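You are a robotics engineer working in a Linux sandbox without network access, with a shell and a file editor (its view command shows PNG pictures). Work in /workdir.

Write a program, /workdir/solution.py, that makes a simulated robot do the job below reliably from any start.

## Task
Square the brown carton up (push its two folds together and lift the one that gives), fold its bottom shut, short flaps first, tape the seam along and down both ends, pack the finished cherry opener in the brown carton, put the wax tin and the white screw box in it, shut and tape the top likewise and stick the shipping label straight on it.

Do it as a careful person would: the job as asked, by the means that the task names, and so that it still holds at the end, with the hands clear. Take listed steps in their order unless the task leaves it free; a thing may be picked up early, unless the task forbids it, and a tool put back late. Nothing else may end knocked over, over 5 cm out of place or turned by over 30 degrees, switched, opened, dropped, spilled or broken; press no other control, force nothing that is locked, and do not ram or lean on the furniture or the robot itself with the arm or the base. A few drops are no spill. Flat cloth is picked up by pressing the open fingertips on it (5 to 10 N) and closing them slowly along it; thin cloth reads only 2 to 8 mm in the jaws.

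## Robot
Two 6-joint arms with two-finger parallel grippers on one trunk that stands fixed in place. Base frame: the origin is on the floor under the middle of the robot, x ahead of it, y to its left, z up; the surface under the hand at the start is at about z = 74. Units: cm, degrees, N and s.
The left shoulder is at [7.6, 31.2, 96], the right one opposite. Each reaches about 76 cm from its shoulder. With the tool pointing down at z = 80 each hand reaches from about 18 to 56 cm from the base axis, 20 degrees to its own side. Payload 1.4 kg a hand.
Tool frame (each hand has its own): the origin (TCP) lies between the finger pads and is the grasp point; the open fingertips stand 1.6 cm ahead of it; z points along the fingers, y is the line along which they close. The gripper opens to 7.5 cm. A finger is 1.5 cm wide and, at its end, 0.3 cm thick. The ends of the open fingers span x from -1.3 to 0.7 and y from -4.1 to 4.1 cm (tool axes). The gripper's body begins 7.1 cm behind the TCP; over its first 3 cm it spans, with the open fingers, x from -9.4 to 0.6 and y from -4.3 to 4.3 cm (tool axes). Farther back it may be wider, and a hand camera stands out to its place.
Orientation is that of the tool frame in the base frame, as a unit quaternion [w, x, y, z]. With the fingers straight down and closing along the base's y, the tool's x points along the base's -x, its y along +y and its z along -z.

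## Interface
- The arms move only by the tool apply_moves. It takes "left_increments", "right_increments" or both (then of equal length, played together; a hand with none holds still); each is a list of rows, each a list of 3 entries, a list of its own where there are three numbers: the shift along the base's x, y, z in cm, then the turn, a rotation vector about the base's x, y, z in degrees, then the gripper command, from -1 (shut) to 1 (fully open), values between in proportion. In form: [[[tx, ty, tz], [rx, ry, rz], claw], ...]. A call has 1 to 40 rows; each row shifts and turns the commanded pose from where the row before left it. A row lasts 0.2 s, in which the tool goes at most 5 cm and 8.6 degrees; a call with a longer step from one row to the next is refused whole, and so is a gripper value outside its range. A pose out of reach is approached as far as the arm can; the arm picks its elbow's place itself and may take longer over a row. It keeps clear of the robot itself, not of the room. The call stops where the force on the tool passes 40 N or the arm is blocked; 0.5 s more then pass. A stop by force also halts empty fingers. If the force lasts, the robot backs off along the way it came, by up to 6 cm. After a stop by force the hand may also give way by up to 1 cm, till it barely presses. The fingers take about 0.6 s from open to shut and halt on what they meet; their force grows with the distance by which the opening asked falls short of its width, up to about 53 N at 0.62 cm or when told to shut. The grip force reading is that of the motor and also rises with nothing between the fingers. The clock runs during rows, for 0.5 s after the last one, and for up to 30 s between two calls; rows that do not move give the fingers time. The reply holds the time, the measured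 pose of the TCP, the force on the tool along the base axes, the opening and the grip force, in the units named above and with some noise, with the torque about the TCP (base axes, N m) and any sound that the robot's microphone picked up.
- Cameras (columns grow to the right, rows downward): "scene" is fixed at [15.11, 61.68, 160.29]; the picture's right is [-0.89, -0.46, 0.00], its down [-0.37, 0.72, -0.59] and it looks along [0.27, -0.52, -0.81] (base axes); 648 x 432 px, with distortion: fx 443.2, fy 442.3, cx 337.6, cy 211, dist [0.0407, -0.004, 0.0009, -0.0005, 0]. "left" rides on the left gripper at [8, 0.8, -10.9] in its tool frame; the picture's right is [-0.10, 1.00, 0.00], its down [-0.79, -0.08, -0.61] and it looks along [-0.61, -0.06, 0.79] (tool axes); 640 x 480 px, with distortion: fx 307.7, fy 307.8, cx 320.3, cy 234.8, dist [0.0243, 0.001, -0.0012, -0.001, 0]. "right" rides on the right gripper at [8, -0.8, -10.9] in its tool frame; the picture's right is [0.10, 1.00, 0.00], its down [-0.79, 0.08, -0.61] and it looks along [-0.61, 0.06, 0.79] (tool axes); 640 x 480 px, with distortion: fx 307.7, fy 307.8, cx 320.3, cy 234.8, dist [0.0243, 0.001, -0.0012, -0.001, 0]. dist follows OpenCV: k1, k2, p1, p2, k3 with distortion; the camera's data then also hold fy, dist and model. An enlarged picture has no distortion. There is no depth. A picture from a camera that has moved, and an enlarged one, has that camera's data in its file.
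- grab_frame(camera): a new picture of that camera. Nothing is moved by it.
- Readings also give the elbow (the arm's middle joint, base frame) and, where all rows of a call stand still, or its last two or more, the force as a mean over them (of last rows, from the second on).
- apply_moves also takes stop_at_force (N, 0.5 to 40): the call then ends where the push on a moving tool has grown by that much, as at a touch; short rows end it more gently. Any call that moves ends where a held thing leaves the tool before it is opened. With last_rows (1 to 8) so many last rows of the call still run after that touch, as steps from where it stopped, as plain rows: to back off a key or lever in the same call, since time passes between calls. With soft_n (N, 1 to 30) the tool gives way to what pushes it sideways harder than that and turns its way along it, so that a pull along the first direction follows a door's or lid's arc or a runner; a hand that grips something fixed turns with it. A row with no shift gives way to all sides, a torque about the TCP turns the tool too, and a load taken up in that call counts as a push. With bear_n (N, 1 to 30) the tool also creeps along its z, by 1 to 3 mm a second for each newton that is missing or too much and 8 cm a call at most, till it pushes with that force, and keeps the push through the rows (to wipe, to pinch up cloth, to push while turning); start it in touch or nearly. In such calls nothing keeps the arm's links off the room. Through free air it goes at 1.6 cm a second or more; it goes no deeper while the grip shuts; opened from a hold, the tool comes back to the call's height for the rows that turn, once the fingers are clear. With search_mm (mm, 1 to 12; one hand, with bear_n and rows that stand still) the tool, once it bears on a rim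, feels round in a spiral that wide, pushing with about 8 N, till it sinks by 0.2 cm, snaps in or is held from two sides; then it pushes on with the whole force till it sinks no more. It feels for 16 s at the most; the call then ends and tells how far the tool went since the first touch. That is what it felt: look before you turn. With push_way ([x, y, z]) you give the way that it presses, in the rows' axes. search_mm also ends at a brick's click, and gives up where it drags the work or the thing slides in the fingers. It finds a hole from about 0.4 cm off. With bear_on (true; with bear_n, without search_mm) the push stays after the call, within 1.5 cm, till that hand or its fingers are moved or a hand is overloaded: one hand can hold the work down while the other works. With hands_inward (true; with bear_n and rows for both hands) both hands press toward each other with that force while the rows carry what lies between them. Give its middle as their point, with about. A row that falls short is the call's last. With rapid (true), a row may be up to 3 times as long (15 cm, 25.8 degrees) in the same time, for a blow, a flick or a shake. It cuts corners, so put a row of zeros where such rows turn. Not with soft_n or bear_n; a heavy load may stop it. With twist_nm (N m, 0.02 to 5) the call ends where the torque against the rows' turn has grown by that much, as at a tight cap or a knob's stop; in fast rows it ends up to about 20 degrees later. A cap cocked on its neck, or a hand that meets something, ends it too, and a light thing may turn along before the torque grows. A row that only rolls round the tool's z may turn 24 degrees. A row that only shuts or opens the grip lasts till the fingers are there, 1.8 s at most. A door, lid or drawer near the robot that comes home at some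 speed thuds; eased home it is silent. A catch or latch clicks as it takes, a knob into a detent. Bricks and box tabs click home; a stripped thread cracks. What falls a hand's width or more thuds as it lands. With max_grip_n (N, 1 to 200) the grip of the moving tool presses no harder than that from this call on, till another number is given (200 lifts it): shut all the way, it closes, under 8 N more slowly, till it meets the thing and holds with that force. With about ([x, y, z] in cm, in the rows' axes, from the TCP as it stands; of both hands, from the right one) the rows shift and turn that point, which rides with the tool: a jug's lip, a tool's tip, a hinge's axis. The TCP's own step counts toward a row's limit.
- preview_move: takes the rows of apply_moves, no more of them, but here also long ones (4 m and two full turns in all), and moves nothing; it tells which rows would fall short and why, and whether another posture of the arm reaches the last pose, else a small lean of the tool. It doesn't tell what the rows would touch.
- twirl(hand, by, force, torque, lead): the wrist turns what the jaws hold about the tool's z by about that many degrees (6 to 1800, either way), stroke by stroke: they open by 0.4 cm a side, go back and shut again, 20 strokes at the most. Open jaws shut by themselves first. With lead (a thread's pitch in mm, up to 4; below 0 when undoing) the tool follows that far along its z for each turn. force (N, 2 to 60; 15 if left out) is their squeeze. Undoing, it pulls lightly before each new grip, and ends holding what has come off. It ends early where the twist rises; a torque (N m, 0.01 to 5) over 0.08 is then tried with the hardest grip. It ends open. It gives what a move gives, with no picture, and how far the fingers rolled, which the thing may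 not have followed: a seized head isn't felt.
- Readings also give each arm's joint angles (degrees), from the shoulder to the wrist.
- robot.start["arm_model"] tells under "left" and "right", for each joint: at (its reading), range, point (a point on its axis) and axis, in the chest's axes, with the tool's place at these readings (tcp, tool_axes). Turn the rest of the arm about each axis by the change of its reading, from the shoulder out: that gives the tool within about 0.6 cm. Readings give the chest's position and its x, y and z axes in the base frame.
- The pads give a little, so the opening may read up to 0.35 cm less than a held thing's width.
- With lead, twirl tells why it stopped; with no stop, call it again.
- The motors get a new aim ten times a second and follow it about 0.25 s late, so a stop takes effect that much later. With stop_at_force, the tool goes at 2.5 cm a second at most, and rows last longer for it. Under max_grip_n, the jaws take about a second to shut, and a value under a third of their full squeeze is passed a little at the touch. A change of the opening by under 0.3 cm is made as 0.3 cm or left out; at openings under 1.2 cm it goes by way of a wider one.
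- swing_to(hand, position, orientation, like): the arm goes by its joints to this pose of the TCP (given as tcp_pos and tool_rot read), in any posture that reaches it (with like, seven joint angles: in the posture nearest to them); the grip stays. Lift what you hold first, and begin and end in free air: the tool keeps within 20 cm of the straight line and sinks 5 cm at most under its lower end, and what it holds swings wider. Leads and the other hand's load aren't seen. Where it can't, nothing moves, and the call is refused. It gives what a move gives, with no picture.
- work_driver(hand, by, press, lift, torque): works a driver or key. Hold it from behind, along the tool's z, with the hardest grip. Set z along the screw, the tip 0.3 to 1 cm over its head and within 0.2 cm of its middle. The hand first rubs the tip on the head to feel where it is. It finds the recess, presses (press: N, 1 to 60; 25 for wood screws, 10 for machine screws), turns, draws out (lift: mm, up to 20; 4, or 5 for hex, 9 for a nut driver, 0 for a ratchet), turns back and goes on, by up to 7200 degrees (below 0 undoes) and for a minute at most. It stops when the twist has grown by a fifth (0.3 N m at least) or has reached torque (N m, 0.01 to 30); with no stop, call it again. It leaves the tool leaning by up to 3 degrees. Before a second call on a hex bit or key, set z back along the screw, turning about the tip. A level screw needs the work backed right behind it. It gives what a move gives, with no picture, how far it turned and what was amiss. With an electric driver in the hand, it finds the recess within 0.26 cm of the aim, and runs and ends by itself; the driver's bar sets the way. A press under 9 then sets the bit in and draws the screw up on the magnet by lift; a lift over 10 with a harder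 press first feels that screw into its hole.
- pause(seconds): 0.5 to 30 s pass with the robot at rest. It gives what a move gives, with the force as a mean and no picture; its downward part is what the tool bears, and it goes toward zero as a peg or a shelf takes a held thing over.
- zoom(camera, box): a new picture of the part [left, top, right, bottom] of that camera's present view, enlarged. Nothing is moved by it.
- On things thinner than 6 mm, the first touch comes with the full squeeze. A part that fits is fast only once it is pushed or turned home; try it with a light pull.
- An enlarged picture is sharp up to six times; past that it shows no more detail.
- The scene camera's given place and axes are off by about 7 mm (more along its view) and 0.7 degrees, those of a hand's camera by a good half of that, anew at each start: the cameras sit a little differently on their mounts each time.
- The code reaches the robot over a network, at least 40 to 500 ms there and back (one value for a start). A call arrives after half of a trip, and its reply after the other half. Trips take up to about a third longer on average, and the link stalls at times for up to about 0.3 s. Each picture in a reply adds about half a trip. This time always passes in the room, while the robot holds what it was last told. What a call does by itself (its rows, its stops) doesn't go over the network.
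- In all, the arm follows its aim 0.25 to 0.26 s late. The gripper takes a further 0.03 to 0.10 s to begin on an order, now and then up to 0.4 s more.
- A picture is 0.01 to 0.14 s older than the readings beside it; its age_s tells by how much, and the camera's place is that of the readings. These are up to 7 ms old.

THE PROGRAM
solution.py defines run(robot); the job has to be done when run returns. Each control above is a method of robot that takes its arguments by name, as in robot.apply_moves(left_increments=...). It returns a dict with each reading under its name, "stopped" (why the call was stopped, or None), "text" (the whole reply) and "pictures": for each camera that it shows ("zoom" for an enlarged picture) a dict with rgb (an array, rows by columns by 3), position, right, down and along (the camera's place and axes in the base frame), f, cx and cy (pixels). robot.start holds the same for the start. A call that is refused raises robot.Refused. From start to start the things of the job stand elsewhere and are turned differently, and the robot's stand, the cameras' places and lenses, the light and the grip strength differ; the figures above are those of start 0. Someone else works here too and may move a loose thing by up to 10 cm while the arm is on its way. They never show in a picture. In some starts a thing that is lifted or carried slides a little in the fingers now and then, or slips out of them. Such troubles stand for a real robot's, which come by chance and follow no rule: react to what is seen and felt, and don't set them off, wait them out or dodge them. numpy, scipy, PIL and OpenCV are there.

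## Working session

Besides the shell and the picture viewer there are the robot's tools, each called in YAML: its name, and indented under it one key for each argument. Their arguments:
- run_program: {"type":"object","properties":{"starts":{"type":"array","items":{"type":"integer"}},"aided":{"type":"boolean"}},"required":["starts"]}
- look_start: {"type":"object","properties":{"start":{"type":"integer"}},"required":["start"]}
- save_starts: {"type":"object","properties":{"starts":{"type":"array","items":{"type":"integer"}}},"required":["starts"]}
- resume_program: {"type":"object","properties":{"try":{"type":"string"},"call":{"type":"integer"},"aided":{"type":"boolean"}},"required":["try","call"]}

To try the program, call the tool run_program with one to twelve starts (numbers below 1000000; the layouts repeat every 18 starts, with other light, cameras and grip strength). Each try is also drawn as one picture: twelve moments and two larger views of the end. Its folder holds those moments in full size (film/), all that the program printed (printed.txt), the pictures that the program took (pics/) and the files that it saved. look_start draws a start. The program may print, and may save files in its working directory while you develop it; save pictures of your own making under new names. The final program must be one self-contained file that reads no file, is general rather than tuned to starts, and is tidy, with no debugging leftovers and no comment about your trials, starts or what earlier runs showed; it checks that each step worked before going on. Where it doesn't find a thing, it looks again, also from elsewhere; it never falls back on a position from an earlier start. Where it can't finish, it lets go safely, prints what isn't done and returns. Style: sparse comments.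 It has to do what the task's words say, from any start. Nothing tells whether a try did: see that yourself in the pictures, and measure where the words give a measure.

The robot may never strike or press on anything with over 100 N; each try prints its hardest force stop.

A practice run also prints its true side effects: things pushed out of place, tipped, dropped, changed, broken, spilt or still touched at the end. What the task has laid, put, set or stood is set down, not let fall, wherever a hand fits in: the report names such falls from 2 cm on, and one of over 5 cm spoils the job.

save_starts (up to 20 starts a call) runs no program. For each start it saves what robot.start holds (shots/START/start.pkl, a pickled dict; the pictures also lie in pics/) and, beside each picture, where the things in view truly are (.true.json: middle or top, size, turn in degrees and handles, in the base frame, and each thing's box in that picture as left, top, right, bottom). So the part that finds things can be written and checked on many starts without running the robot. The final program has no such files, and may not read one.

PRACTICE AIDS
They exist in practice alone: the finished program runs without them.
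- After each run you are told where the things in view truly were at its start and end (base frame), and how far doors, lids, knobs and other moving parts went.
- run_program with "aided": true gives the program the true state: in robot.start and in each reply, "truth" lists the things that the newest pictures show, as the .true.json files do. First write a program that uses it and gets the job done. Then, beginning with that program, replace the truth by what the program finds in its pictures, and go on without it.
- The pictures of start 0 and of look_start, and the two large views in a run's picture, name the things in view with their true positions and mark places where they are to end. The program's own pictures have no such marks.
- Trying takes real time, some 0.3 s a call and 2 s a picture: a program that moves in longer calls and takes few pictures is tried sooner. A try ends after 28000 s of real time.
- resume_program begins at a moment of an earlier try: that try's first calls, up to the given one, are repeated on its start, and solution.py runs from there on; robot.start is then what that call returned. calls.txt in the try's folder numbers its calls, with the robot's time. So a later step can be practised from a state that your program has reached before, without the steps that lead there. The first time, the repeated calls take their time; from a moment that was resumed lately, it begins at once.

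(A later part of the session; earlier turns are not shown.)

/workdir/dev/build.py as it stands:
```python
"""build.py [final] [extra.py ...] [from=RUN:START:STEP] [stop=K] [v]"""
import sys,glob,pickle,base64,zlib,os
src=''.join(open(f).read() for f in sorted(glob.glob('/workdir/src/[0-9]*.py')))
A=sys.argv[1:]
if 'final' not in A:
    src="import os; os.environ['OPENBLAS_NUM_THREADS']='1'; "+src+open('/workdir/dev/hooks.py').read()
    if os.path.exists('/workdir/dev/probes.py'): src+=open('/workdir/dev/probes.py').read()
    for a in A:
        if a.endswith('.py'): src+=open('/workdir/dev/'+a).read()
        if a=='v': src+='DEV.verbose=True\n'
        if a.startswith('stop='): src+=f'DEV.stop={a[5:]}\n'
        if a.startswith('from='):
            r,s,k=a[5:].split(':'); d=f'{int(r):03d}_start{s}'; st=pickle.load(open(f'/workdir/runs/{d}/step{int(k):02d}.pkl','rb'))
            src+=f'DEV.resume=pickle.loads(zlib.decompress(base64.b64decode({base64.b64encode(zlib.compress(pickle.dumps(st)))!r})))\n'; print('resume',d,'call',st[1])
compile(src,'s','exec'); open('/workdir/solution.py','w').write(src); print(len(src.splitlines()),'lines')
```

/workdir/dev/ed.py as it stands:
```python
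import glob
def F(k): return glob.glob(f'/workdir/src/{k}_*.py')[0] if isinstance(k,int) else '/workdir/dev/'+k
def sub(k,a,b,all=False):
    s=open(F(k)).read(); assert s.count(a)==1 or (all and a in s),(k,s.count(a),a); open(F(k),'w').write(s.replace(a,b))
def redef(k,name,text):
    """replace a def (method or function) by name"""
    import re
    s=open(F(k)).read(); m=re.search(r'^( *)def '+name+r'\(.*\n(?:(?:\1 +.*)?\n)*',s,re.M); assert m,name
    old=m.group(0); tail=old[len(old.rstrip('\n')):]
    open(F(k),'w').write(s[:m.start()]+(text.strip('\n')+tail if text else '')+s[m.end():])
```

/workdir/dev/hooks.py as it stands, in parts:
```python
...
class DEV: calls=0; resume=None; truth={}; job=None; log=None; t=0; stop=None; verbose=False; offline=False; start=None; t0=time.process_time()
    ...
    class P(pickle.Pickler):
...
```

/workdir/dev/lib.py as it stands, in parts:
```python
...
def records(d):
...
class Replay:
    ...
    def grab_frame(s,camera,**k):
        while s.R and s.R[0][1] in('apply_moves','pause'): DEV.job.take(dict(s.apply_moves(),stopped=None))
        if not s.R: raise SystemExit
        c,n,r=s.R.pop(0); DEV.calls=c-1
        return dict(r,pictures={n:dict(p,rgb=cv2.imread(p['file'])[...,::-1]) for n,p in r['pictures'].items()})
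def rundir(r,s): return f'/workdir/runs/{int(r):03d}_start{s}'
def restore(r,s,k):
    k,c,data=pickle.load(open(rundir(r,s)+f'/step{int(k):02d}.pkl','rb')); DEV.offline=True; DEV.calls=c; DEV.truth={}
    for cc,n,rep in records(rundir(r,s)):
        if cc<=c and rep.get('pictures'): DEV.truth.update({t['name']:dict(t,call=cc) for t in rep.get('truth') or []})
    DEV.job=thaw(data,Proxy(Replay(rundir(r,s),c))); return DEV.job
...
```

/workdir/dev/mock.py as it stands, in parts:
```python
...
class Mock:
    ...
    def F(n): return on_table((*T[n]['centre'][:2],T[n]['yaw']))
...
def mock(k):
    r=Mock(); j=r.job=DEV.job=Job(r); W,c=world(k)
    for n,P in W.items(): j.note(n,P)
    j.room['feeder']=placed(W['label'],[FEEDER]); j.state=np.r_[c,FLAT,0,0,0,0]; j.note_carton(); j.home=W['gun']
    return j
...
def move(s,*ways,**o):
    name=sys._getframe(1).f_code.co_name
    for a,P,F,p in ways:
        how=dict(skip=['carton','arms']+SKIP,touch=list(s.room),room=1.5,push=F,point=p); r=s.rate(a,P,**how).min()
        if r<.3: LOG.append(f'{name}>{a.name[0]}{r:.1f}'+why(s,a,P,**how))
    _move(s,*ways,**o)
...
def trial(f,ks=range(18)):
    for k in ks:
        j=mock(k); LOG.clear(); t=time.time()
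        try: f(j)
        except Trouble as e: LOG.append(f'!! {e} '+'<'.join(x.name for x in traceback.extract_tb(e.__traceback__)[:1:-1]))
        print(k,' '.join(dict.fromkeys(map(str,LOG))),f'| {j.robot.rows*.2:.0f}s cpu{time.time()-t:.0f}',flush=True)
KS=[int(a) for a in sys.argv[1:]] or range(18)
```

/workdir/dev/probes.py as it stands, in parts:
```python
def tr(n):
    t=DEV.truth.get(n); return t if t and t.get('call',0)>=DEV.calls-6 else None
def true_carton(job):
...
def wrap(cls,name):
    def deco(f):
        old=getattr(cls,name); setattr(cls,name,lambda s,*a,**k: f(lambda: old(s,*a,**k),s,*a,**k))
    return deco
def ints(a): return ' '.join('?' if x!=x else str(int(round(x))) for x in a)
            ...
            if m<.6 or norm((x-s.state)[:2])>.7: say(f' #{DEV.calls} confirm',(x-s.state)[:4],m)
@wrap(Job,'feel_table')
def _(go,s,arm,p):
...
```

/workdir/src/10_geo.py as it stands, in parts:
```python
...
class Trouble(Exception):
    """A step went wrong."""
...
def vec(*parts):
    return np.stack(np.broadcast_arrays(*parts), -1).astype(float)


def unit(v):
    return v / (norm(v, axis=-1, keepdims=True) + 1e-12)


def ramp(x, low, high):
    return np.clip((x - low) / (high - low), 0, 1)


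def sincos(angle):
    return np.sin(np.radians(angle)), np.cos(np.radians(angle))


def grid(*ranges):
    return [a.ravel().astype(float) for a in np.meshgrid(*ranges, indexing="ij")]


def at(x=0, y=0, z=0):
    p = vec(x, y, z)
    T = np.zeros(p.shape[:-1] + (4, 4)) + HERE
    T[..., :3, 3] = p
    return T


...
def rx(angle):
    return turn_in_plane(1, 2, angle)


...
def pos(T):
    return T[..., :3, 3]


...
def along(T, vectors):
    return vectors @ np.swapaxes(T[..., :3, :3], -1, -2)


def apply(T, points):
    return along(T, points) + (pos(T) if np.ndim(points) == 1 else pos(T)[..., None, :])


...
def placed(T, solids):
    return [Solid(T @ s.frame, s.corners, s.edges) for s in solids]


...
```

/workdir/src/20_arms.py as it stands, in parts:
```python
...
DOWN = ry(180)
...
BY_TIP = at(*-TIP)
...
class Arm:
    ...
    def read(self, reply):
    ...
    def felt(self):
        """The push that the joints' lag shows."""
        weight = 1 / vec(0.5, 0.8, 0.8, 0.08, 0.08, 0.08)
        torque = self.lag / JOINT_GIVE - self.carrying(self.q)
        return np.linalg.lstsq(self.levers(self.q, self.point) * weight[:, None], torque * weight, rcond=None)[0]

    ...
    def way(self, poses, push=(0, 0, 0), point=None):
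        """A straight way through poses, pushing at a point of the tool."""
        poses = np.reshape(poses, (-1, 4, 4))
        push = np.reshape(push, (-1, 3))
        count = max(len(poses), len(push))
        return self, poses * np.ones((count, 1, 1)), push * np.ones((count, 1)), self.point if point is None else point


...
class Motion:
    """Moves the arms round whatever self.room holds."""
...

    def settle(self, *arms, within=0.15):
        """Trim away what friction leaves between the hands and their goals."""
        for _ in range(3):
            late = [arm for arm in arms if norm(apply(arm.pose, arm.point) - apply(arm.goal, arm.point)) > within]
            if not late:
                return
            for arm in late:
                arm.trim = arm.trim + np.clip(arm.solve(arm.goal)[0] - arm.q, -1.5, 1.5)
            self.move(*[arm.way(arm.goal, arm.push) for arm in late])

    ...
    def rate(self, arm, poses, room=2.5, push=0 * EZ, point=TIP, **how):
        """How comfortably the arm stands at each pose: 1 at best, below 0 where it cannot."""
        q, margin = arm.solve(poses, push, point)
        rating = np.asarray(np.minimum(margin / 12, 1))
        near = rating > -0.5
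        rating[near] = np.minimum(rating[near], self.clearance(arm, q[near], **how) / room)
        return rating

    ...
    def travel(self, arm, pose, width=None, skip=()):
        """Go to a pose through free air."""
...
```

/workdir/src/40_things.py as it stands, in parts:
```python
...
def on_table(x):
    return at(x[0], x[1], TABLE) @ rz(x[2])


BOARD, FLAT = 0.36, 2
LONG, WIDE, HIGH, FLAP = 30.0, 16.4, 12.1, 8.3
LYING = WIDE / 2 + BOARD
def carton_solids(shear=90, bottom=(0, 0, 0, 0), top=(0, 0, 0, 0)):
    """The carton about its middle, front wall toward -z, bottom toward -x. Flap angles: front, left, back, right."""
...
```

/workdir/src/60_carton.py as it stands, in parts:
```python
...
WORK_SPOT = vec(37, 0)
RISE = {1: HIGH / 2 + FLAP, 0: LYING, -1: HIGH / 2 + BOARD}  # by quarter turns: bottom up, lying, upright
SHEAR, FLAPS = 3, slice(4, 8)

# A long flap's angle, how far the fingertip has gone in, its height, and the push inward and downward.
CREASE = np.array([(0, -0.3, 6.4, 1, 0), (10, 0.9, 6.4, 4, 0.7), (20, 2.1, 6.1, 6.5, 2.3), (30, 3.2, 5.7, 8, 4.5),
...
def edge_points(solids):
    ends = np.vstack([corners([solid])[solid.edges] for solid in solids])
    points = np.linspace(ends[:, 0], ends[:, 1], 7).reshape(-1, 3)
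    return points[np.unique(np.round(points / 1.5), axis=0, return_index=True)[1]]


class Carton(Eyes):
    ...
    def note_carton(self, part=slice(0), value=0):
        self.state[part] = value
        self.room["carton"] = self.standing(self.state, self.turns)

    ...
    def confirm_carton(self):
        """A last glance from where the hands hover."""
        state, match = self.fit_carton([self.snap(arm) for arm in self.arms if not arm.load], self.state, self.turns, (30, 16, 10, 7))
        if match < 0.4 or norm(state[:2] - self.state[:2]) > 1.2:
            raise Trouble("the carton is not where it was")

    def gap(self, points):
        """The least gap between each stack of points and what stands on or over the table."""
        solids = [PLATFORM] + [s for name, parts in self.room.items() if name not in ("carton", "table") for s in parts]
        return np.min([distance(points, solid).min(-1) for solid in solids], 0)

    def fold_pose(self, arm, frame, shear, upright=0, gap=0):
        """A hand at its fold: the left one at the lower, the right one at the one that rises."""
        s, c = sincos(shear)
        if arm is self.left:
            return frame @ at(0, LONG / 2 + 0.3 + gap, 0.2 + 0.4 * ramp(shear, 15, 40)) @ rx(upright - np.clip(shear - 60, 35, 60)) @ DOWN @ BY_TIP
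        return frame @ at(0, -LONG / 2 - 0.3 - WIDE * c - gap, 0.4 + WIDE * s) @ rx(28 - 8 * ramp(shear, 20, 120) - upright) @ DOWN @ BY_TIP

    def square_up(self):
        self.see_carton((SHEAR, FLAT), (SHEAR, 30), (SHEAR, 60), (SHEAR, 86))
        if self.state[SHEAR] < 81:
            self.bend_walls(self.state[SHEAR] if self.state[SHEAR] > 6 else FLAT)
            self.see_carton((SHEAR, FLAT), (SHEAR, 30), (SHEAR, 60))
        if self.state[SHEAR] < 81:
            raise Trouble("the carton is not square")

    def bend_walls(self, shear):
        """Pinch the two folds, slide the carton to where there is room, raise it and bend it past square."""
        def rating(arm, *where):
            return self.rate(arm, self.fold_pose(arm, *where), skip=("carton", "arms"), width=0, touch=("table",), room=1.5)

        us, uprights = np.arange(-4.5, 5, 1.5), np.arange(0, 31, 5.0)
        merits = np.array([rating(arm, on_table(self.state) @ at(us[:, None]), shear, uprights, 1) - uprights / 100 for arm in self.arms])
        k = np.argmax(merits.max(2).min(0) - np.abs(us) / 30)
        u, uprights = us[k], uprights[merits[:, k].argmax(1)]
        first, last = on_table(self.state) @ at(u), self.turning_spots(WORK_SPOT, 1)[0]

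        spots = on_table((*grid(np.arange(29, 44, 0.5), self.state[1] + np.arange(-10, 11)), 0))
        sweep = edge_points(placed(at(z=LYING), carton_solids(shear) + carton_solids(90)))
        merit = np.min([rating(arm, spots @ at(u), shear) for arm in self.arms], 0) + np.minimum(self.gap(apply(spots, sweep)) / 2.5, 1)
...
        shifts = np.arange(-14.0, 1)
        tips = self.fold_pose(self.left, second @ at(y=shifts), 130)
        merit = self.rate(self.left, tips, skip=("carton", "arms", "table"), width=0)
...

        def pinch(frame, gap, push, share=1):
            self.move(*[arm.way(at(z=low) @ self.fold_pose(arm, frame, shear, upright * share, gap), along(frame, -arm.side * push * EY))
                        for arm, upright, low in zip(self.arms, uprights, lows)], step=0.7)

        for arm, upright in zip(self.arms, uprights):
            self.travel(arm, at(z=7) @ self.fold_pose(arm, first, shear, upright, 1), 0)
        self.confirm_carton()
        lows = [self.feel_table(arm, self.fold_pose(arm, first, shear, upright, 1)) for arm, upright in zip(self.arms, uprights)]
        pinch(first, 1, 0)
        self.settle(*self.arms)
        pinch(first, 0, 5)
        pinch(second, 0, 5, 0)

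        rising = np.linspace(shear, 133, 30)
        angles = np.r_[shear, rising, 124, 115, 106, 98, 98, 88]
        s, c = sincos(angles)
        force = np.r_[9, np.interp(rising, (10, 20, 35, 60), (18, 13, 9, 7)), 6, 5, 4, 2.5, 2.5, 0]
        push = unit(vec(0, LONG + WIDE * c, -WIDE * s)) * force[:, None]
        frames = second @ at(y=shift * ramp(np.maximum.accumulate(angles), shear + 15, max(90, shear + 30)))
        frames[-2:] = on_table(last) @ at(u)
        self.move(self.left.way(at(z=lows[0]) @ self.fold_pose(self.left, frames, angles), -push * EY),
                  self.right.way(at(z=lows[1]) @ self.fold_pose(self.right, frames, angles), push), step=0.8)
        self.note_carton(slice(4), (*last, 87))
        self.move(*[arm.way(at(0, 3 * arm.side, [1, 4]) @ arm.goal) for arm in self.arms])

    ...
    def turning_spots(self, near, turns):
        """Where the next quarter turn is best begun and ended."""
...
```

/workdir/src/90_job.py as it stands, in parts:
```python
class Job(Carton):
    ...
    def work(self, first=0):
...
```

View /workdir/runs/049_start1/film.png

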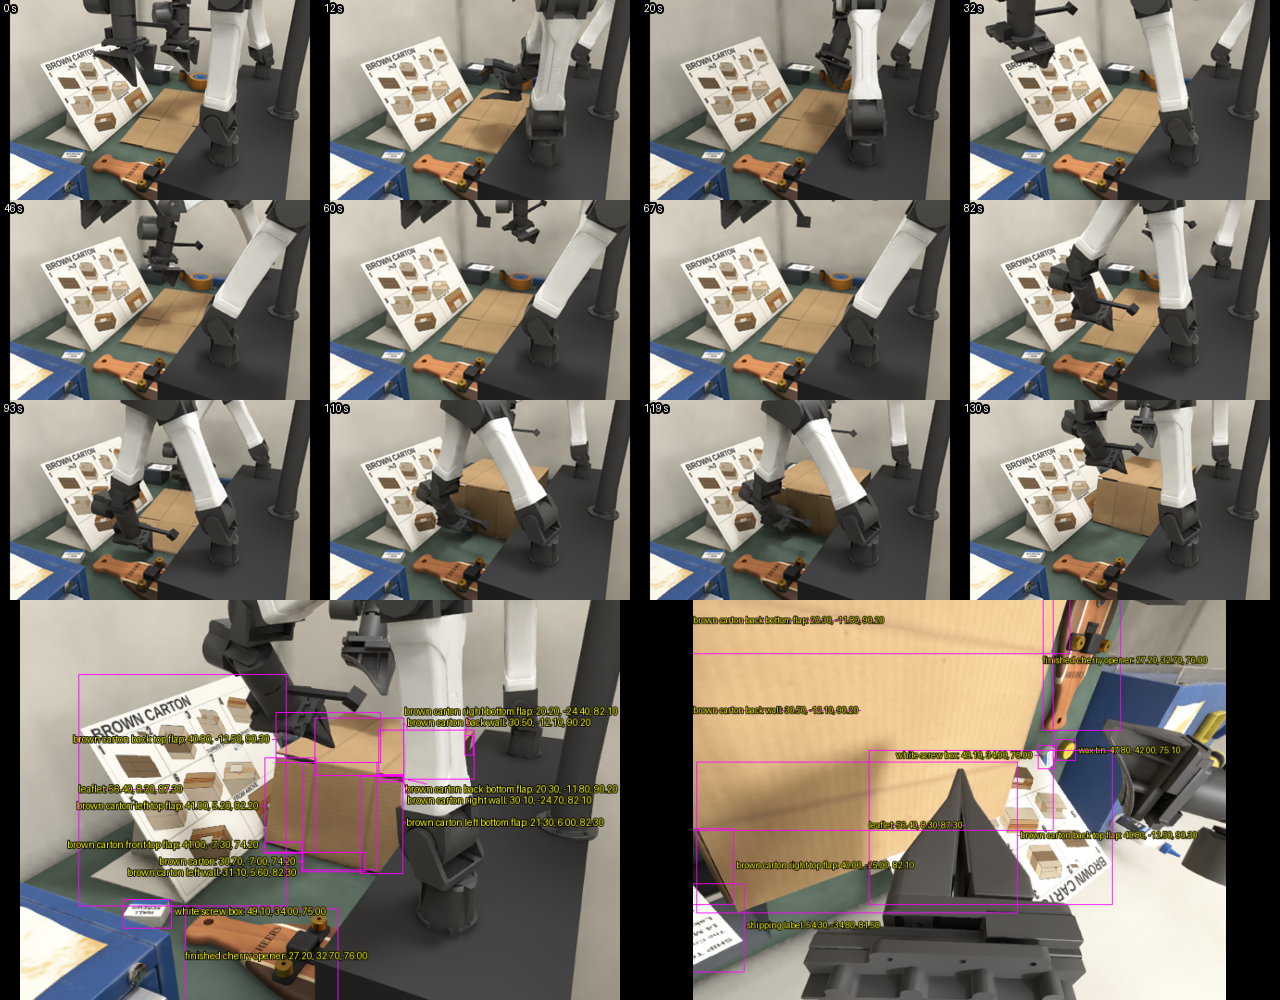

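```bash
cd /workdir && cat > dev/rep.py <<'E'
"""rep.py run start step [from to]: replay a step offline, verbosely"""
exec(open('/workdir/dev/lib.py').read())
r,s,k=sys.argv[1:4]; lo,hi=map(int,sys.argv[4:6]) if len(sys.argv)>4 else (0,9999)
j=restore(r,s,k); DEV.verbose=True; _say=say
def say(*a):
    if DEV.calls>hi: raise SystemExit
    if DEV.calls>=lo: _say(*a)
DEV.stop=int(k)+1; j.work(int(k))
E
dev/py dev/rep.py 49 1 1 43; dev/py dev/rep.py 49 9 1 43
```

```text
Traceback (most recent call last):
  File "/workdir/dev/rep.py", line 3, in <module>
    r,s,k=sys.argv[1:4]; lo,hi=map(int,sys.argv[4:6]) if len(sys.argv)>4 else (0,9999)
                         ^^^^^
ValueError: not enough values to unpack (expected 2, got 1)
Traceback (most recent call last):
  File "/workdir/dev/rep.py", line 3, in <module>
    r,s,k=sys.argv[1:4]; lo,hi=map(int,sys.argv[4:6]) if len(sys.argv)>4 else (0,9999)
                         ^^^^^
ValueError: not enough values to unpack (expected 2, got 1)
```

```bash
cd /workdir && sed -i 's/lo,hi=map(int,sys.argv\[4:6\]) if len(sys.argv)>4 else (0,9999)/lo,hi=map(int,(sys.argv[4:6] or [0])+[9999]*(len(sys.argv)<6))/' dev/rep.py; dev/py dev/rep.py 49 1 1 43 60; dev/py dev/rep.py 49 9 1 43 60
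```

```text
#45 l [29.4 20.9 76.1] e [0.1 -0.2 0.2] F [-0. 0. -0.] 0.0 r [34.6 -27.5 82.1] e [-0.1 0.1 0.1] F [0. -0. -0.] 0.0
#46 l [29.3 21.2 75.9] e [-0. 0.1 -0.1] F [0. -0. -1.] 0.0 r [34.6 -27.5 82.1] e [-0.1 0.1 0.1] F [0. -0. -0.] 0.0
#47 l [29.1 21.4 73.8] e [-0.2 0.3 -0.4] F [0. 0. -2.] 0.0 r [34.6 -27.5 82.1] e [-0.1 0.1 0.1] F [0. -0. -1.] 0.0
#48 l [29.2 21.4 73.8] e [-0.1 0.3 -0.4] F [-0. 0. -2.] 0.0 r [34.8 -27.4 76.1] e [0.1 0.2 0.2] F [0. -0. -1.] 0.0
#49 l [29.2 21.4 73.8] e [-0.1 0.3 -0.4] F [-0. 0. -2.] 0.0 r [34.7 -27.6 76. ] e [0. 0.1 0.1] F [-0. -0. -2.] 0.0
#50 l [29.2 21.4 73.8] e [-0.1 0.3 -0.4] F [-0. 0. -2.] 0.0 r [34.6 -27.7 73.7] e [-0.1 -0.1 -0.4] F [-0. -0. -2.] 0.0
#51 l [29.1 21.4 73.8] e [-0.2 0.3 -0. ] F [0. -1. -1.] 0.0 r [34.3 -27.7 74. ] e [-0.4 -0.1 -0.5] F [0. -0. 3.] 0.0
#52 l [29.1 21.4 73.8] e [-0.2 0.3 -0. ] F [0. -2. -2.] 0.0 r [35. -27.7 74.7] e [0.3 -0.1 0.1] F [0. -0. 1.] 0.0
#53 l [29.1 21.3 73.8] e [-0.2 0.2 -0.1] F [1. -3. -3.] 0.0 r [34.4 -27.6 74.5] e [-0.2 -0. -0. ] F [0. -0. 2.] 0.0
#54 l [29.6 20.7 73.8] e [0.3 -0.4 -0. ] F [0. -1. -1.] 0.0 r [34.9 -27.6 74.7] e [0.2 -0. 0.1] F [-0. -0. 1.] 0.0
#55 l [29.7 19.8 74. ] e [0.3 -0.3 0.2] F [1. -7. -5.] 0.0 r [34.9 -26.9 74.7] e [0.3 -0.3 0.2] F [-1. 5. 0.] 0.0
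#56 l [33.2 23.1 73.9] e [-0.3 -0.7 0.1] F [1. -5. -1.] 0.0 r [33.9 -23.8 74.7] e [0.4 -0.6 0.1] F [-0. 7. -0.] 0.0
#57 l [33.8 11.3 74.1] e [-0.2 -3. -0.1] F [-0. -5. 2.] 0.0 r [33.3 -20.2 90.6] e [-0.7 -3.4 0.2] F [0. 2. -2.] 0.0
#58 l [33.6 9.1 74.7] e [-0.4 -5.2 0.4] F [1. 1. 0.] 0.0 r [33.6 -16.8 90.7] e [-0.4 0.1 0.4] F [-0. -0. -2.] 0.0
#59 l [34. 13.8 73.9] e [0. -0.5 -0.3] F [0. 0. 1.] 0.0 r [33.8 -16.4 91. ] e [-0.2 0.4 0.6] F [1. -1. -1.] 0.0
#60 l [34.2 16.8 77.8] e [0.2 -0.5 -0.4] F [0. 1. 1.] 0.0 r [33.9 -19.6 94.3] e [-0.1 0.2 -0.1] F [0. -1. 2.] 0.0
#44 confirm [0.8 -0.1 0.6 -3.1] 0.99
#45 l [40. 28.3 76.2] e [0.3 -0. 0.2] F [-0. 0. -1.] 0.0 r [38.5 -20.5 82.1] e [-0.2 0.1 0.1] F [0. -0. -0.] 0.0
#46 l [39.5 28.4 75.8] e [-0.3 0. -0.1] F [-0. 0. -1.] 0.0 r [38.5 -20.5 82.1] e [-0.2 0.1 0.1] F [0. -0. -0.] 0.0
#47 l [39.7 28.3 75.8] e [0. -0.1 -0.1] F [-0. 0. -0.] 0.0 r [38.5 -20.5 82.1] e [-0.2 0.1 0.1] F [0. -0. -0.] 0.0
#48 l [39.7 28.5 73.9] e [0. 0.1 -0.3] F [-0. -0. -3.] 0.0 r [38.5 -20.5 82.1] e [-0.2 0.1 0.1] F [0. -0. -0.] 0.0
#49 l [39.8 28.5 73.9] e [0. 0.1 -0.3] F [-0. -0. -3.] 0.0 r [38.9 -20.5 76.2] e [0.1 0.1 0.2] F [0. 0. -1.] 0.0
#50 l [39.8 28.5 73.9] e [0. 0.1 -0.3] F [-0. -0. -3.] 0.0 r [38.6 -20.6 75.9] e [-0.1 -0. -0. ] F [-0. -0. -1.] 0.0
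#51 l [39.8 28.5 73.9] e [0. 0.1 -0.3] F [-0. -0. -3.] 0.0 r [38.9 -20.7 74.3] e [0.1 -0. 0.2] F [-0. 0. -6.] 0.0
#52 l [39.8 28.6 73.9] e [0. 0.2 -0.1] F [-0. -0. -1.] 0.0 r [38.3 -20.7 74.5] e [-0.4 -0. -0.7] F [0. -1. 2.] 0.0
#53 l [39.8 28.3 73.9] e [0. -0. -0.] F [-0. -0. -0.] 0.0 r [38.8 -20.6 75.2] e [0.1 0. 0.1] F [0. -1. 1.] 0.0
#54 l [39.7 27.3 74. ] e [0. -0. 0.1] F [-0. -5. -1.] 0.0 r [38.9 -19.9 75.5] e [0.1 -0.2 0.3] F [0. 5. -0.] 0.0
#55 l [38.9 25. 74.8] e [-0.6 -2.4 0.9] F [-0. -0. 0.] 0.0 r [39.5 -17.5 76.5] e [-0. 2.1 1.3] F [0. 0. 1.] 0.0
#56 l [39.1 12.9 75.4] e [5.1 -2.4 1.1] F [0. -0. 0.] 0.0 r [39.3 -11.6 91.4] e [5.3 4.2 0.5] F [0. 0. -1.] 0.0
#57 l [34.8 14.2 75.1] e [0.8 -1.1 0.8] F [-1. 0. -2.] 0.0 r [34. -13. 91.] e [0. 2.8 0.1] F [0. -1. 2.] 0.0
#58 l [34.8 14.3 75.1] e [0.8 -1. 0.8] F [-1. 1. -2.] 0.0 r [34.2 -15.8 91.1] e [0.2 0.1 0.2] F [-0. -1. 1.] 0.0
#59 l [33.8 17.8 78.3] e [-0.2 -0.5 -0. ] F [-0. 2. 0.] 0.0 r [33.9 -19. 94.8] e [-0.1 -0.2 -0.1] F [-0. -1. 2.] 0.0
#60 l [32.6 11.5 95.7] e [-0.1 0.1 -0.3] F [0. 0. 0.] 0.0 r [34. -19. 94.8] e [-0. -0.1 -0.2] F [-0. -1. 3.] 0.0
```

```bash
cd /workdir && python3 - <<'E'
exec(open('/workdir/dev/ed.py').read())
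sub(20,'within=0.15','within=0.25'); sub(20,'arm.trim + np.clip(','arm.trim + 0.7 * np.clip(')
redef(60,'fold_pose','''
    def fold_pose(self, arm, frame, shear, gap=0):
        """The left fingertips at the lower fold; the right ones astride the fold that rises."""
        s, c = sincos(shear)
        if arm is self.left:
            slant = np.interp(shear, (20, 95, 120), (15, 35, 60))
            return frame @ at(0, LONG / 2 + 0.4 + gap, 0.1 + 0.7 * ramp(shear, 20, 50)) @ rx(-slant) @ DOWN @ BY_TIP
        out = LONG / 2 + WIDE * c + BOARD * s - 1.3 * np.minimum(c, 0)
        return frame @ at(0, -out - gap, WIDE * s - 0.35) @ rx(10) @ DOWN @ at(y=ASTRIDE / 2) @ BY_TIP
''')
sub(60,'SHEAR, FLAPS = 3, slice(4, 8)\n','SHEAR, FLAPS = 3, slice(4, 8)\nASTRIDE = 6.2\n')
redef(60,'feel_table','')
redef(60,'bend_walls','''
    def bend_walls(self, shear):
        """Pinch the two folds, slide the carton to where there is room, raise it and bend it past square."""
        def rating(frames, gap):
            return np.min([self.rate(arm, self.fold_pose(arm, frames, shear, gap), 1.5, skip=("carton", "arms"), width=width, touch=("table",))
                           for arm, width in zip(self.arms, (0, ASTRIDE))], 0)

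        us = np.arange(-5, 5.1)
        u = us[np.argmax(rating(on_table(self.state) @ at(us), 1) - np.abs(us) / 30)]
        first, last = on_table(self.state) @ at(u), self.turning_spots(WORK_SPOT, 1)[0]
        spots = on_table((*grid(np.arange(29, 44, 0.5), self.state[1] + np.arange(-10, 11)), 0))
        sweep = edge_points(placed(at(z=LYING), carton_solids(shear) + carton_solids(90)))
        merit = rating(spots @ at(u), 0) + np.minimum(self.gap(apply(spots, sweep)) / 2.5, 1)
        second = spots[np.argmax(merit - norm(pos(spots)[:, :2] - (last[0], self.state[1]), axis=1) / 40)] @ at(u)
        shifts = np.arange(-14.0, 1)
        merit = self.rate(self.left, self.fold_pose(self.left, second @ at(y=shifts), 130), skip=("carton", "arms", "table"), width=0)
        shift = shifts[np.argmax(merit - np.abs(second[1, 3] + shifts - last[1]) / 40)]

        def pinch(frame, gap, push):
            self.move(*[arm.way(self.fold_pose(arm, frame, shear, gap), along(frame, vec(0, -arm.side * push, -2))) for arm in self.arms], step=0.7)

        for arm, width in zip(self.arms, (0, ASTRIDE)):
            self.travel(arm, at(z=7) @ self.fold_pose(arm, first, shear, 1), width)
        self.confirm_carton()
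        pinch(first, 1, 0)
        if max((arm.pose - arm.goal)[2, 3] for arm in self.arms) > 0.8:
            raise Trouble("a fingertip came down on something")
        pinch(first, 0, 5)
        pinch(second, 0, 5)

        rising = np.linspace(shear, 130, 30)
        angles = np.r_[shear, rising, 122, 114, 106, 100, 100, 88]
        s, c = sincos(angles)
        force = np.r_[9, np.interp(rising, (10, 20, 35, 60), (18, 13, 9, 7)), 6, 5, 4, 3, 3, 0]
        push = unit(vec(0, LONG + WIDE * c, -WIDE * s)) * force[:, None]
        frames = second @ at(y=shift * ramp(np.maximum.accumulate(angles), shear + 25, max(100, shear + 40)))
        frames[-2:] = on_table(last) @ at(u)
        self.move(self.left.way(self.fold_pose(self.left, frames, angles), vec(0, -push[:, 1], -2 * ramp(angles, 35, 15))),
                  self.right.way(self.fold_pose(self.right, frames, angles), push * (1, 1, 1.3)), step=0.8)
        self.note_carton(slice(4), (*last, 88))
        self.move(*[arm.way(at(0, 3 * arm.side, [1, 4]) @ arm.goal) for arm in self.arms])
''')
s=open(F('probes.py')).read(); s=s[:s.index("@wrap(Job,'feel_table')")]; open(F('probes.py'),'w').write(s)
E
cat > dev/trace.py <<'E'
def tracing(names,n=8,extra=None):
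    old=Motion.send
    def send(s,commands,**o):
        if not any(f.name in names for f in traceback.extract_stack()) or sys._getframe(1).f_code.co_name=='travel': return old(s,commands,**o)
        for i in range(0,len(next(iter(commands.values()))),n):
            old(s,{a:P[i:i+n] for a,P in commands.items()},**o); s.robot.grab_frame(camera='scene'); t=true_carton(s)
            say(f'  #{DEV.calls}',*[x for a in commands for x in (a.name[0],apply(a.pose,a.point),ints(a.felt()))],'|',*((t[0][:3],ints(t[0][3:]),t[1]) if t else ()),extra(s) if extra else '')
    Motion.send=send
E
cat > /tmp/c.py <<'E'
exec(open('/workdir/dev/mock.py').read())
trial(lambda j:j.square_up(),KS)
E
dev/both /tmp/c.py; python3 dev/build.py from=49:9:1
```

```text
0 bend_walls>l0.0(opener@35) | 44s cpu2
1  | 42s cpu2
2 bend_walls>l0.3(opener@35) | 43s cpu1
3  | 40s cpu2
4  | 37s cpu2
5  | 40s cpu1
6  | 43s cpu1
7  | 37s cpu2
8 pinch>r-0.1(gun@0) pinch>r0.2(gun@0) | 37s cpu2
9  | 37s cpu1
10 bend_walls>l0.3(opener@35) | 41s cpu2
11 bend_walls>l0.0(opener@35) | 44s cpu1
12  | 38s cpu2
13 bend_walls>l0.1(opener@35) | 39s cpu2
14  | 39s cpu1
15  | 37s cpu1
16  | 43s cpu1
17  | 37s cpu2
resume 049_start9 call 36
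1290 lines
```

resume_program:
  try: "049_start9"
  call: 36
  aided: true

```text
start 9: the program ran to its end; ended at 107 s after 13 calls; force stops 1, the hardest at 41 N; side effects: none; picture: runs/050_start9/film.png
truly, at the start (base frame, cm): brown carton middle [39.5, 12.2, 74.2], turned -90.0 degrees; finished cherry opener middle [39.0, 39.0, 76.0], turned 180.0 degrees; brown carton inside top [34.0, 12.2, 82.6], turned -90.0 degrees; wax tin middle [60.0, 28.4, 75.1], turned 12.0 degrees; white screw box middle [68.7, 40.5, 75.0], turned -148.0 degrees; shipping label middle [64.5, -29.0, 81.5], turned -90.0 degrees; brown carton back bottom flap middle [29.2, -4.2, 75.1], turned to 0.0 degrees (shut 90.0, open 0.0); brown carton back wall middle [39.5, -4.2, 75.1], turned to 178.0 degrees (shut 90.0, open 0.0); brown carton front bottom flap middle [29.2, 12.2, 74.2], turned to 0.0 degrees (shut 90.0, open 0.0); brown carton back top flap middle [49.8, -4.2, 75.1], turned to 0.0 degrees (shut 90.0, open 0.0); brown carton left bottom flap middle [29.6, 19.0, 74.9], turned to 0.0 degrees (shut 90.0, open 0.0); wax rag middle [53.5, 69.3, 90.1], its own corners [[42.7, 79.8, 90.1], [42.8, 59.1, 90.1], [63.7, 59.1, 90.1], [63.6, 79.9, 90.1]], 100% lying open; brown carton left wall middle [39.5, 19.0, 74.9], turned to 2.0 degrees (shut 90.0, open 0.0); brown carton front top flap middle [49.8, 12.2, 74.2], turned to 0.0 degrees (shut 90.0, open 0.0); blue tape gun middle [40.4, -32.6, 76.9], turned 10.0 degrees; brown carton left top flap middle [49.4, 19.0, 74.9], turned to 0.0 degrees (shut 90.0, open 0.0)
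truly, at the end (base frame, cm): brown carton middle [34.4, 7.2, 74.2], turned -89.0 degrees; finished cherry opener middle [39.0, 39.0, 76.0], turned 180.0 degrees; brown carton inside top [28.9, 7.1, 82.6], turned -89.0 degrees; wax tin middle [60.0, 28.4, 75.1], turned 12.0 degrees; white screw box middle [68.7, 40.5, 75.0], turned -148.0 degrees; shipping label middle [64.5, -29.0, 81.5], turned -90.0 degrees; brown carton left wall middle [34.3, 13.9, 74.9], turned to 2.0 degrees (shut 90.0, open 0.0); brown carton left bottom flap middle [24.4, 13.8, 74.8], turned to 0.2 degrees (shut 90.0, open 0.0); brown carton left top flap middle [44.1, 14.1, 74.8], turned to 0.1 degrees (shut 90.0, open 0.0); brown carton back wall middle [34.6, -9.3, 75.1], turned to 178.0 degrees (shut 90.0, open 0.0); brown carton front bottom flap middle [24.1, 7.0, 74.2], turned to 0.0 degrees (shut 90.0, open 0.0); brown carton front top flap middle [44.6, 7.3, 74.2], turned to 0.2 degrees (shut 90.0, open 0.0); brown carton back bottom flap middle [24.3, -9.5, 75.1], turned to 0.4 degrees (shut 90.0, open 0.0); brown carton back top flap middle [44.8, -9.2, 75.1], turned to 0.3 degrees (shut 90.0, open 0.0); blue tape gun middle [40.4, -32.6, 76.9], turned 10.0 degrees; label feeder middle [67.1, -29.0, 77.7], turned -90.0 degrees
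truly, parts that move: brown carton back bottom flap turns from 90 (shut) to 0 (open) degrees: 0 at the start, 0 to 0.4 on the way, 0.4 at the end; brown carton back wall turns from 90 (shut) to 0 (open) degrees: 178 at the start, 178 to 178 on the way, 178 at the end; brown carton front bottom flap turns from 90 (shut) to 0 (open) degrees: 0 at the start, 0 to 0 on the way, 0 at the end; brown carton back top flap turns from 90 (shut) to 0 (open) degrees: 0 at the start, 0 to 0.3 on the way, 0.3 at the end; brown carton left bottom flap turns from 90 (shut) to 0 (open) degrees: 0 at the start, 0 to 0.2 on the way, 0.2 at the end; brown carton left wall turns from 90 (shut) to 0 (open) degrees: 2 at the start, 2 to 2 on the way, 2 at the end; brown carton front top flap turns from 90 (shut) to 0 (open) degrees: 0 at the start, 0 to 0.2 on the way, 0.2 at the end; brown carton left top flap turns from 90 (shut) to 0 (open) degrees: 0 at the start, 0 to 0.1 on the way, 0.1 at the end
```

```bash
cd /workdir && dev/pr
```

```text
--- 050_start9
== 1 square the carton up #36 t74 cpu0
#40 see k0 [39.4 12. -1.2] 3 0 -1 1 0 d [0. 0.1 -0.2] m0.99/1
#49 stopped in row 7 (left hand): the force on the tool passed its limit a move<bend_walls<square_up<attempt
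Stopped: stopped in row 7 (left hand): the force on the tool passed its limit at 41 N (the readings are from after the stop); the commanded pose is now the measured one. Not done: square the carton up; turn its bottom up
```

```bash
cd /workdir && dev/py dev/rep.py 50 9 1 40 60 | cut -c1-200; tail -3 runs/050_start9/calls.txt | cut -c1-300; ls runs/050_start9 runs/050_start9/film
```

```text
#40 see k0 [39.4 12. -1.2] 3 0 -1 1 0 d [0. 0.1 -0.2] m0.99/1
#41 l [39.6 28.3 81.3] e [-0.1 -0.1 0.2] F [0. -0. -0.] 0.0 r [33. -10.8 96.5] e [0.1 -0.2 0. ] F [-0. 0. -0.] 7.5
#42 l [39.7 28.3 81.2] e [-0.1 -0.1 0.1] F [0. -0. -0.] 0.0 r [38.7 -17.1 81.8] e [-0.1 0.2 0. ] F [0. -0. 0.] 6.2
#45 l [39.8 28.4 73.9] e [0. -0. -0.2] F [-0. 0. -1.] 0.0 r [38.7 -17.4 74.8] e [-0. -0.1 0.1] F [-0. 0. -2.] 6.19
#46 l [39.5 27.2 73.9] e [-0.2 -0.2 -0.2] F [-0. -4. -2.] 0.0 r [38.8 -16.7 74.9] e [-0. -0.3 0.1] F [0. 5. -3.] 6.24
#47 l [36.2 26.9 74. ] e [2.2 0.5 -0.1] F [-2. -5. -1.] 0.0 r [36.4 -17.1 74.9] e [2.4 0.3 0.1] F [-2. 5. -2.] 6.24
#48 l [34.1 23.7 73.9] e [0.1 8.3 -0.9] F [1. -23. -10.] 0.0 r [33.7 -18.5 89. ] e [-0.3 -5.6 -1.5] F [-0. 13. -1.] 6.31
#49 stopped in row 7 (left hand): the force on the tool passed its limit a move<bend_walls<square_up<attempt
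Stopped: stopped in row 7 (left hand): the force on the tool passed its limit at 41 N (the readings are from after the stop); the commanded pose is now the measured one. Not done: square the carton up
47 95.4 s apply_moves
48 104.3 s apply_moves
49 106.5 s apply_moves
runs/050_start9:
calls.txt
film
film.png
pics
printed.txt
rec.pkl
solution.py
step01.pkl

runs/050_start9/film:
00_0s.png
01_7s.png
02_22s.png
03_29s.png
04_36s.png
05_51s.png
06_58s.png
07_74s.png
08_81s.png
09_87s.png
10_104s.png
11_107s.png
```

```bash
cd /workdir && python3 - <<'E'
exec(open('/workdir/dev/ed.py').read())
redef(60,'fold_pose','''
    def fold_pose(self, arm, frame, shear, gap=0):
        """The left fingertips low on the lower fold; the right fingers' flank on top of the fold that rises."""
        s, c = sincos(shear)
        if arm is self.left:
            slant = np.interp(shear, (20, 95, 120), (28, 35, 60))
            return frame @ at(0, LONG / 2 + 0.3 + gap, 0.15 + 0.7 * ramp(shear, 25, 50)) @ rx(-slant) @ DOWN @ BY_TIP
        out = LONG / 2 + WIDE * c + np.interp(shear, (0, 90, 130), (0.5, 1.3, 1.8))
        return frame @ at(0, -out - gap, (WIDE - 0.9) * s - 0.1) @ rx(np.interp(shear, (10, 70), (8, -6))) @ DOWN @ BY_TIP
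''')
sub(60,'ASTRIDE = 6.2\n','')
s=open(F(60)).read()
a=s.index('        def pinch('); b=s.index('        self.note_carton(slice(4), (*last')
s=s[:a]+'''        def pinch(frames, angles, force, press=0, gap=0):
            s, c = sincos(angles)
            push = unit(vec(0, LONG + WIDE * c, -WIDE * s)) * vec(force)
            self.move(self.left.way(self.fold_pose(self.left, frames, angles, gap), vec(0, -push[..., 1], -press)),
                      self.right.way(self.fold_pose(self.right, frames, angles, gap), push), step=0.8)

        for arm in self.arms:
            self.travel(arm, at(z=7) @ self.fold_pose(arm, first, shear, 0.9), 0)
        self.confirm_carton()
        pinch(first, shear, 0, 1.5, 0.9)
        if max((arm.pose - arm.goal)[2, 3] for arm in self.arms) > 0.8:
            raise Trouble("a fingertip came down on something")
        pinch(first @ at(y=0.9), shear, vec(0, 7), 1)
        pinch(np.array([first @ at(0, 0.9, 0.7), second @ at(z=0.7), second]), shear, 7)

        squeeze = (10, 20, 35, 60), (19, 14, 9, 7)
        angles = np.linspace(shear, max(shear, 45), 14)[np.r_[0, :14]]
        pinch(second, angles, np.interp(angles, *squeeze), 2 * ramp(angles, 35, 15))
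        if norm(pos(self.left.pose - self.right.pose)) > norm(pos(self.left.goal - self.right.goal)) + 2.2:
            pinch(second, angles[::-1], 6)
            raise Trouble("the folds did not give")
        angles = np.linspace(angles[-1], 130, 20)
        pinch(second @ at(y=shift * ramp(angles, angles[0], 108)), angles, np.interp(angles, *squeeze))
        pinch(second @ at(y=shift), vec(122, 114, 106, 100), vec(6, 5, 4, 3))
        pinch(on_table(last) @ at(u), vec(100, 88), vec(3, 0))
'''+s[b:]
s=s.replace('''width=width, touch=("table",))
                           for arm, width in zip(self.arms, (0, ASTRIDE))], 0)''','''width=0, touch=("table",))
                           for arm in self.arms], 0)''')
open(F(60),'w').write(s)
sub('probes.py',"t.get('call',0)>=DEV.calls-6","t.get('call',0)>=DEV.calls-4")
E
cat > /tmp/d.py <<'E'
exec(open('/workdir/dev/lib.py').read())
for c,n,r in records(rundir(50,9))[:6]: print(c,n,list(r.get('pictures',{})),len(r.get('truth') or []))
E
dev/py /tmp/d.py; echo "tracing(['bend_walls'],7)" > dev/x.py; python3 dev/build.py from=49:9:1 trace.py x.py stop=2
```

```text
36 start [] 7
37 apply_moves [] 16
38 grab_frame ['left'] 15
39 apply_moves [] 16
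40 grab_frame ['right'] 16
41 apply_moves [] 16
resume 049_start9 call 36
1303 lines
```

resume_program:
  try: "049_start9"
  call: 36
  aided: true

```text
start 9: the program ran to its end; ended at 126 s after 36 calls; force stops 0; side effects: carton is still touched; carton left is still touched; carton back is still touched; picture: runs/051_start9/film.png
truly, at the start (base frame, cm): brown carton middle [39.5, 12.2, 74.2], turned -90.0 degrees; finished cherry opener middle [39.0, 39.0, 76.0], turned 180.0 degrees; brown carton inside top [34.0, 12.2, 82.6], turned -90.0 degrees; wax tin middle [60.0, 28.4, 75.1], turned 12.0 degrees; white screw box middle [68.7, 40.5, 75.0], turned -148.0 degrees; shipping label middle [64.5, -29.0, 81.5], turned -90.0 degrees; brown carton back bottom flap middle [29.2, -4.2, 75.1], turned to 0.0 degrees (shut 90.0, open 0.0); brown carton back wall middle [39.5, -4.2, 75.1], turned to 178.0 degrees (shut 90.0, open 0.0); brown carton front bottom flap middle [29.2, 12.2, 74.2], turned to 0.0 degrees (shut 90.0, open 0.0); brown carton back top flap middle [49.8, -4.2, 75.1], turned to 0.0 degrees (shut 90.0, open 0.0); brown carton left bottom flap middle [29.6, 19.0, 74.9], turned to 0.0 degrees (shut 90.0, open 0.0); wax rag middle [53.5, 69.3, 90.1], its own corners [[42.7, 79.8, 90.1], [42.8, 59.1, 90.1], [63.7, 59.1, 90.1], [63.6, 79.9, 90.1]], 100% lying open; brown carton left wall middle [39.5, 19.0, 74.9], turned to 2.0 degrees (shut 90.0, open 0.0); brown carton front top flap middle [49.8, 12.2, 74.2], turned to 0.0 degrees (shut 90.0, open 0.0); blue tape gun middle [40.4, -32.6, 76.9], turned 10.0 degrees; brown carton left top flap middle [49.4, 19.0, 74.9], turned to 0.0 degrees (shut 90.0, open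 0.0)
truly, at the end (base frame, cm): brown carton middle [33.0, 8.5, 74.2], turned -89.0 degrees; finished cherry opener middle [39.0, 39.0, 76.0], turned 180.0 degrees; brown carton inside top [27.5, 8.4, 82.6], turned -89.0 degrees; wax tin middle [60.0, 28.4, 75.1], turned 12.0 degrees; white screw box middle [68.7, 40.5, 75.0], turned -148.0 degrees; shipping label middle [64.5, -29.0, 81.5], turned -90.0 degrees; brown carton right wall middle [33.5, -14.7, 74.6], turned to 2.2 degrees (shut 90.0, open 0.0); brown carton left wall middle [32.8, 15.3, 74.9], turned to 2.2 degrees (shut 90.0, open 0.0); brown carton right bottom flap middle [23.6, -14.9, 74.6], turned to -0.0 degrees (shut 90.0, open 0.0); blue tape gun middle [40.4, -32.6, 76.9], turned 10.0 degrees; brown carton left bottom flap middle [23.0, 15.1, 74.9], turned to 0.0 degrees (shut 90.0, open 0.0); brown carton left top flap middle [42.7, 15.5, 74.9], turned to 0.0 degrees (shut 90.0, open 0.0); brown carton back wall middle [33.3, -7.9, 75.3], turned to 177.8 degrees (shut 90.0, open 0.0); brown carton back bottom flap middle [23.1, -8.2, 75.3], turned to 0.0 degrees (shut 90.0, open 0.0); brown carton front bottom flap middle [22.7, 8.3, 74.2], turned to 0.0 degrees (shut 90.0, open 0.0); brown carton back top flap middle [43.6, -7.7, 75.3], turned to 0.0 degrees (shut 90.0, open 0.0)
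truly, parts that move: brown carton back bottom flap turns from 90 (shut) to 0 (open) degrees: 0 at the start, 0 to 0 on the way, 0 at the end; brown carton back wall turns from 90 (shut) to 0 (open) degrees: 178 at the start, 177.8 to 178 on the way, 177.8 at the end; brown carton front bottom flap turns from 90 (shut) to 0 (open) degrees: 0 at the start, 0 to 0 on the way, 0 at the end; brown carton back top flap turns from 90 (shut) to 0 (open) degrees: 0 at the start, 0 to 0 on the way, 0 at the end; brown carton left bottom flap turns from 90 (shut) to 0 (open) degrees: 0 at the start, 0 to 0 on the way, 0 at the end; brown carton left wall turns from 90 (shut) to 0 (open) degrees: 2 at the start, 2 to 2.2 on the way, 2.2 at the end; brown carton front top flap turns from 90 (shut) to 0 (open) degrees: 0 at the start, 0 to 0 on the way, 0 at the end; brown carton left top flap turns from 90 (shut) to 0 (open) degrees: 0 at the start, 0 to 0 on the way, 0 at the end
```

```bash
cd /workdir && dev/pr
```

```text
--- 051_start9
== 1 square the carton up #36 t74 cpu0
#40 see k0 [39.2 11.9 -1.3] 2 1 -1 0 0 d [-0.1 0. -0.3] m1.00/1
#46 l [39.7 28.2 75.6] 0 0 0 r [38.6 -20.7 76.2] 0 0 -1 | [39.4 11.9 -1. ] 2 0 0 0 0 0
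#48 l [39.7 28.2 74. ] 0 0 -1 r [38.6 -20.7 74.6] 0 0 -1 | [39.4 11.9 -1. ] 2 0 0 0 0 0
#50 l [39.6 28.1 74. ] 0 -7 0 r [38.4 -19.3 74.6] 0 7 -1 | [39.4 12.8 -1. ] 2 0 0 0 0 0
#52 l [35.8 25.7 74.5] 0 -7 1 r [35. -21.7 74.7] 0 7 3 | [35.7 10.4 -0.4] 2 0 0 0 0 0
#54 l [32.7 23.5 74.1] 0 -8 -1 r [32.4 -23.9 74.6] 0 7 -1 | [32.9 8.2 0.1] 2 0 0 0 0 0
#56 l [32.7 23.7 74.1] 0 -20 -2 r [32.3 -24.1 74.4] 0 19 0 | [32.9 8.2 0.1] 2 0 0 0 0 0
#58 l [32.7 23.6 74.1] 0 -18 -2 r [32.4 -24. 77.1] 0 17 1 | [32.9 8.2 0.1] 2 0 0 0 0 3
#60 l [32.6 23.6 74.1] 0 -13 -1 r [32.5 -23.6 79.9] 0 14 1 | [32.9 8.4 0.2] 2 0 0 0 0 7
#62 l [32.7 24. 74.1] 0 -10 1 r [32.4 -22.8 82.8] 0 12 0 | [32.9 8.9 0.2] 2 0 0 0 0 10
#64 l [32.6 24.3 74.1] 0 -10 2 r [32.2 -22.2 84.6] 0 12 -1 | [32.8 9.3 0.2] 2 0 0 0 0 13
#66 l [32.7 24.3 74.1] 0 -9 -1 r [32.3 -22.4 82.8] 0 8 -2 | [32.8 9.2 0.2] 2 0 0 0 0 10
#68 l [32.7 24. 74.1] 0 -8 -2 r [32.4 -23. 80.2] 0 7 -2 | [32.8 8.8 0.2] 2 0 0 0 0 7
#70 l [32.6 23.7 74.1] 0 -7 -1 r [32.4 -23.6 77.2] 0 6 -1 | [32.8 8.4 0.1] 2 0 0 0 0 3
#72 l [32.6 23.6 74.2] 0 -7 -1 r [32.4 -23.8 74.6] 0 6 -1 | [32.8 8.3 0.1] 2 0 0 0 0 0
Stopped: the folds did not give. Not done: square the carton up; turn its bottom up; fold the bottom's short flaps; fold the bottom's long flaps.
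```

```bash
cd /workdir && python3 - <<'E'
exec(open('/workdir/dev/ed.py').read())
s=open(F(60)).read()
a=s.index('        squeeze = (10'); b=s.index('        angles = np.linspace(angles[-1], 130')
s=s[:a]+'''        squeeze = (10, 20, 35, 60), (19, 14, 9, 7)
        for F in (16,19,22,25,28,31,34):
            pinch(second, 8, F, 2)
            if true_carton(self)[0][3]>6: break
        angles = np.linspace(12, max(shear, 45), 10)
        pinch(second, angles, np.interp(angles, *squeeze), 2 * ramp(angles, 35, 15))
'''+s[b:]
open(F(60),'w').write(s)
E
python3 dev/build.py from=49:9:1 trace.py x.py stop=2; grep -h "fold" runs/00[789]_start9/printed.txt runs/01[0-3]_start9/printed.txt | head -24 | cut -c1-150
```

```text
resume 049_start9 call 36
1303 lines
    -> 3 fold C[39.5, 12.2, 74.2] y-90.0 t0 lw=2 lb=0 fb=0 bb=0 lt=0 ft=0 bt=0 
      fold [40.1, -14.3, 85.7] 178.0 tipR [ 39.9 -13.6  85.7] [  4.  51. -86.] tipL [39.9 30.5 74.1] [  2.7 -47.7 -87.9]
      fold [40.2, -14.0, 85.7] 177.9 tipR [ 40.1 -13.3  85.7] [  4.  52. -85.] tipL [40.  30.7 74.2] [  2.6 -48.  -87.7]
      fold [39.7, -7.8, 88.3] 122.4 tipR [ 40.2 -12.1  86. ] [  5.  54. -84.] tipL [40.  30.8 74.2] [  2.5 -48.9 -87.2]
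      fold [39.5, -7.9, 90.8] 124.5 tipR [39.4 -6.4 88.5] [  0.  71. -71.] tipL [40.  30.4 74.2] [  2.5 -51.3 -85.8]
      fold [39.6, -7.6, 92.2] 125.1 tipR [39.7 -5.6 88.8] [  1.  72. -69.] tipL [40.1 30.  74.2] [  3.1 -53.  -84.7]
      fold [39.5, -7.5, 93.0] 125.8 tipR [39.7 -5.2 88.9] [  1.  73. -68.] tipL [40.3 29.9 74.3] [  3.6 -54.6 -83.7]
      fold [39.3, -7.4, 94.1] 127.6 tipR [39.6 -4.6 88.9] [  1.  74. -67.] tipL [40.2 29.7 74.2] [  3.5 -55.9 -82.9]
      fold [39.2, -7.3, 95.4] 130.2 tipR [39.7 -3.8 89.1] [  1.  75. -66.] tipL [40.2 29.6 74.2] [  3.5 -57.4 -81.8]
      fold [39.5, -19.1, 74.9] 178.0 tipR [39.37, -18.95, 75.32] tipL [39.4, 27.13, 74.35]
      fold [39.5, -19.2, 75.0] 178.0 tipR [39.38, -18.8, 75.44] tipL [39.39, 26.97, 74.4]
      fold [39.4, -19.2, 75.6] 175.7 tipR [39.28, -18.71, 76.09] tipL [39.38, 26.79, 74.46]
      fold [39.4, -19.2, 75.8] 175.1 tipR [39.21, -18.61, 76.23] tipL [39.39, 26.69, 74.45]
      fold [39.4, -19.2, 75.8] 175.1 tipR [39.23, -18.53, 76.26] tipL [39.36, 26.61, 74.45]
      fold [39.4, -19.2, 75.9] 174.8 tipR [39.27, -18.42, 76.39] tipL [39.38, 26.53, 74.5]
      fold [39.4, -19.2, 75.9] 174.5 tipR [39.23, -18.31, 76.46] tipL [39.4, 26.45, 74.54]
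      fold [39.4, -19.2, 76.1] 174.1 tipR [39.22, -18.19, 76.59] tipL [39.43, 26.38, 74.54]
      fold [39.4, -19.2, 76.0] 174.2 tipR [39.22, -18.11, 76.58] tipL [39.51, 26.28, 74.58]
      fold [39.4, -19.2, 76.0] 174.2 tipR [39.28, -18.03, 76.63] tipL [39.5, 26.2, 74.58]
     fold [39.4, -19.2, 77.3] [ 39.2 -18.8  77.7] [39.4 26.9 74.4]
     fold [39.7, -20.4, 74.9] [ 39.3 -18.2  80.1] [39.2 26.  74.4]
     fold [39.6, -21.5, 74.9] [ 39.3 -17.5  82.7] [39.3 24.9 74.3]
     fold [39.6, -23.2, 74.9] [ 39.4 -16.8  86. ] [39.3 23.2 74.3]
     fold [39.5, -25.4, 74.9] [ 39.4 -15.9  88.6] [39.4 20.9 74.4]
```

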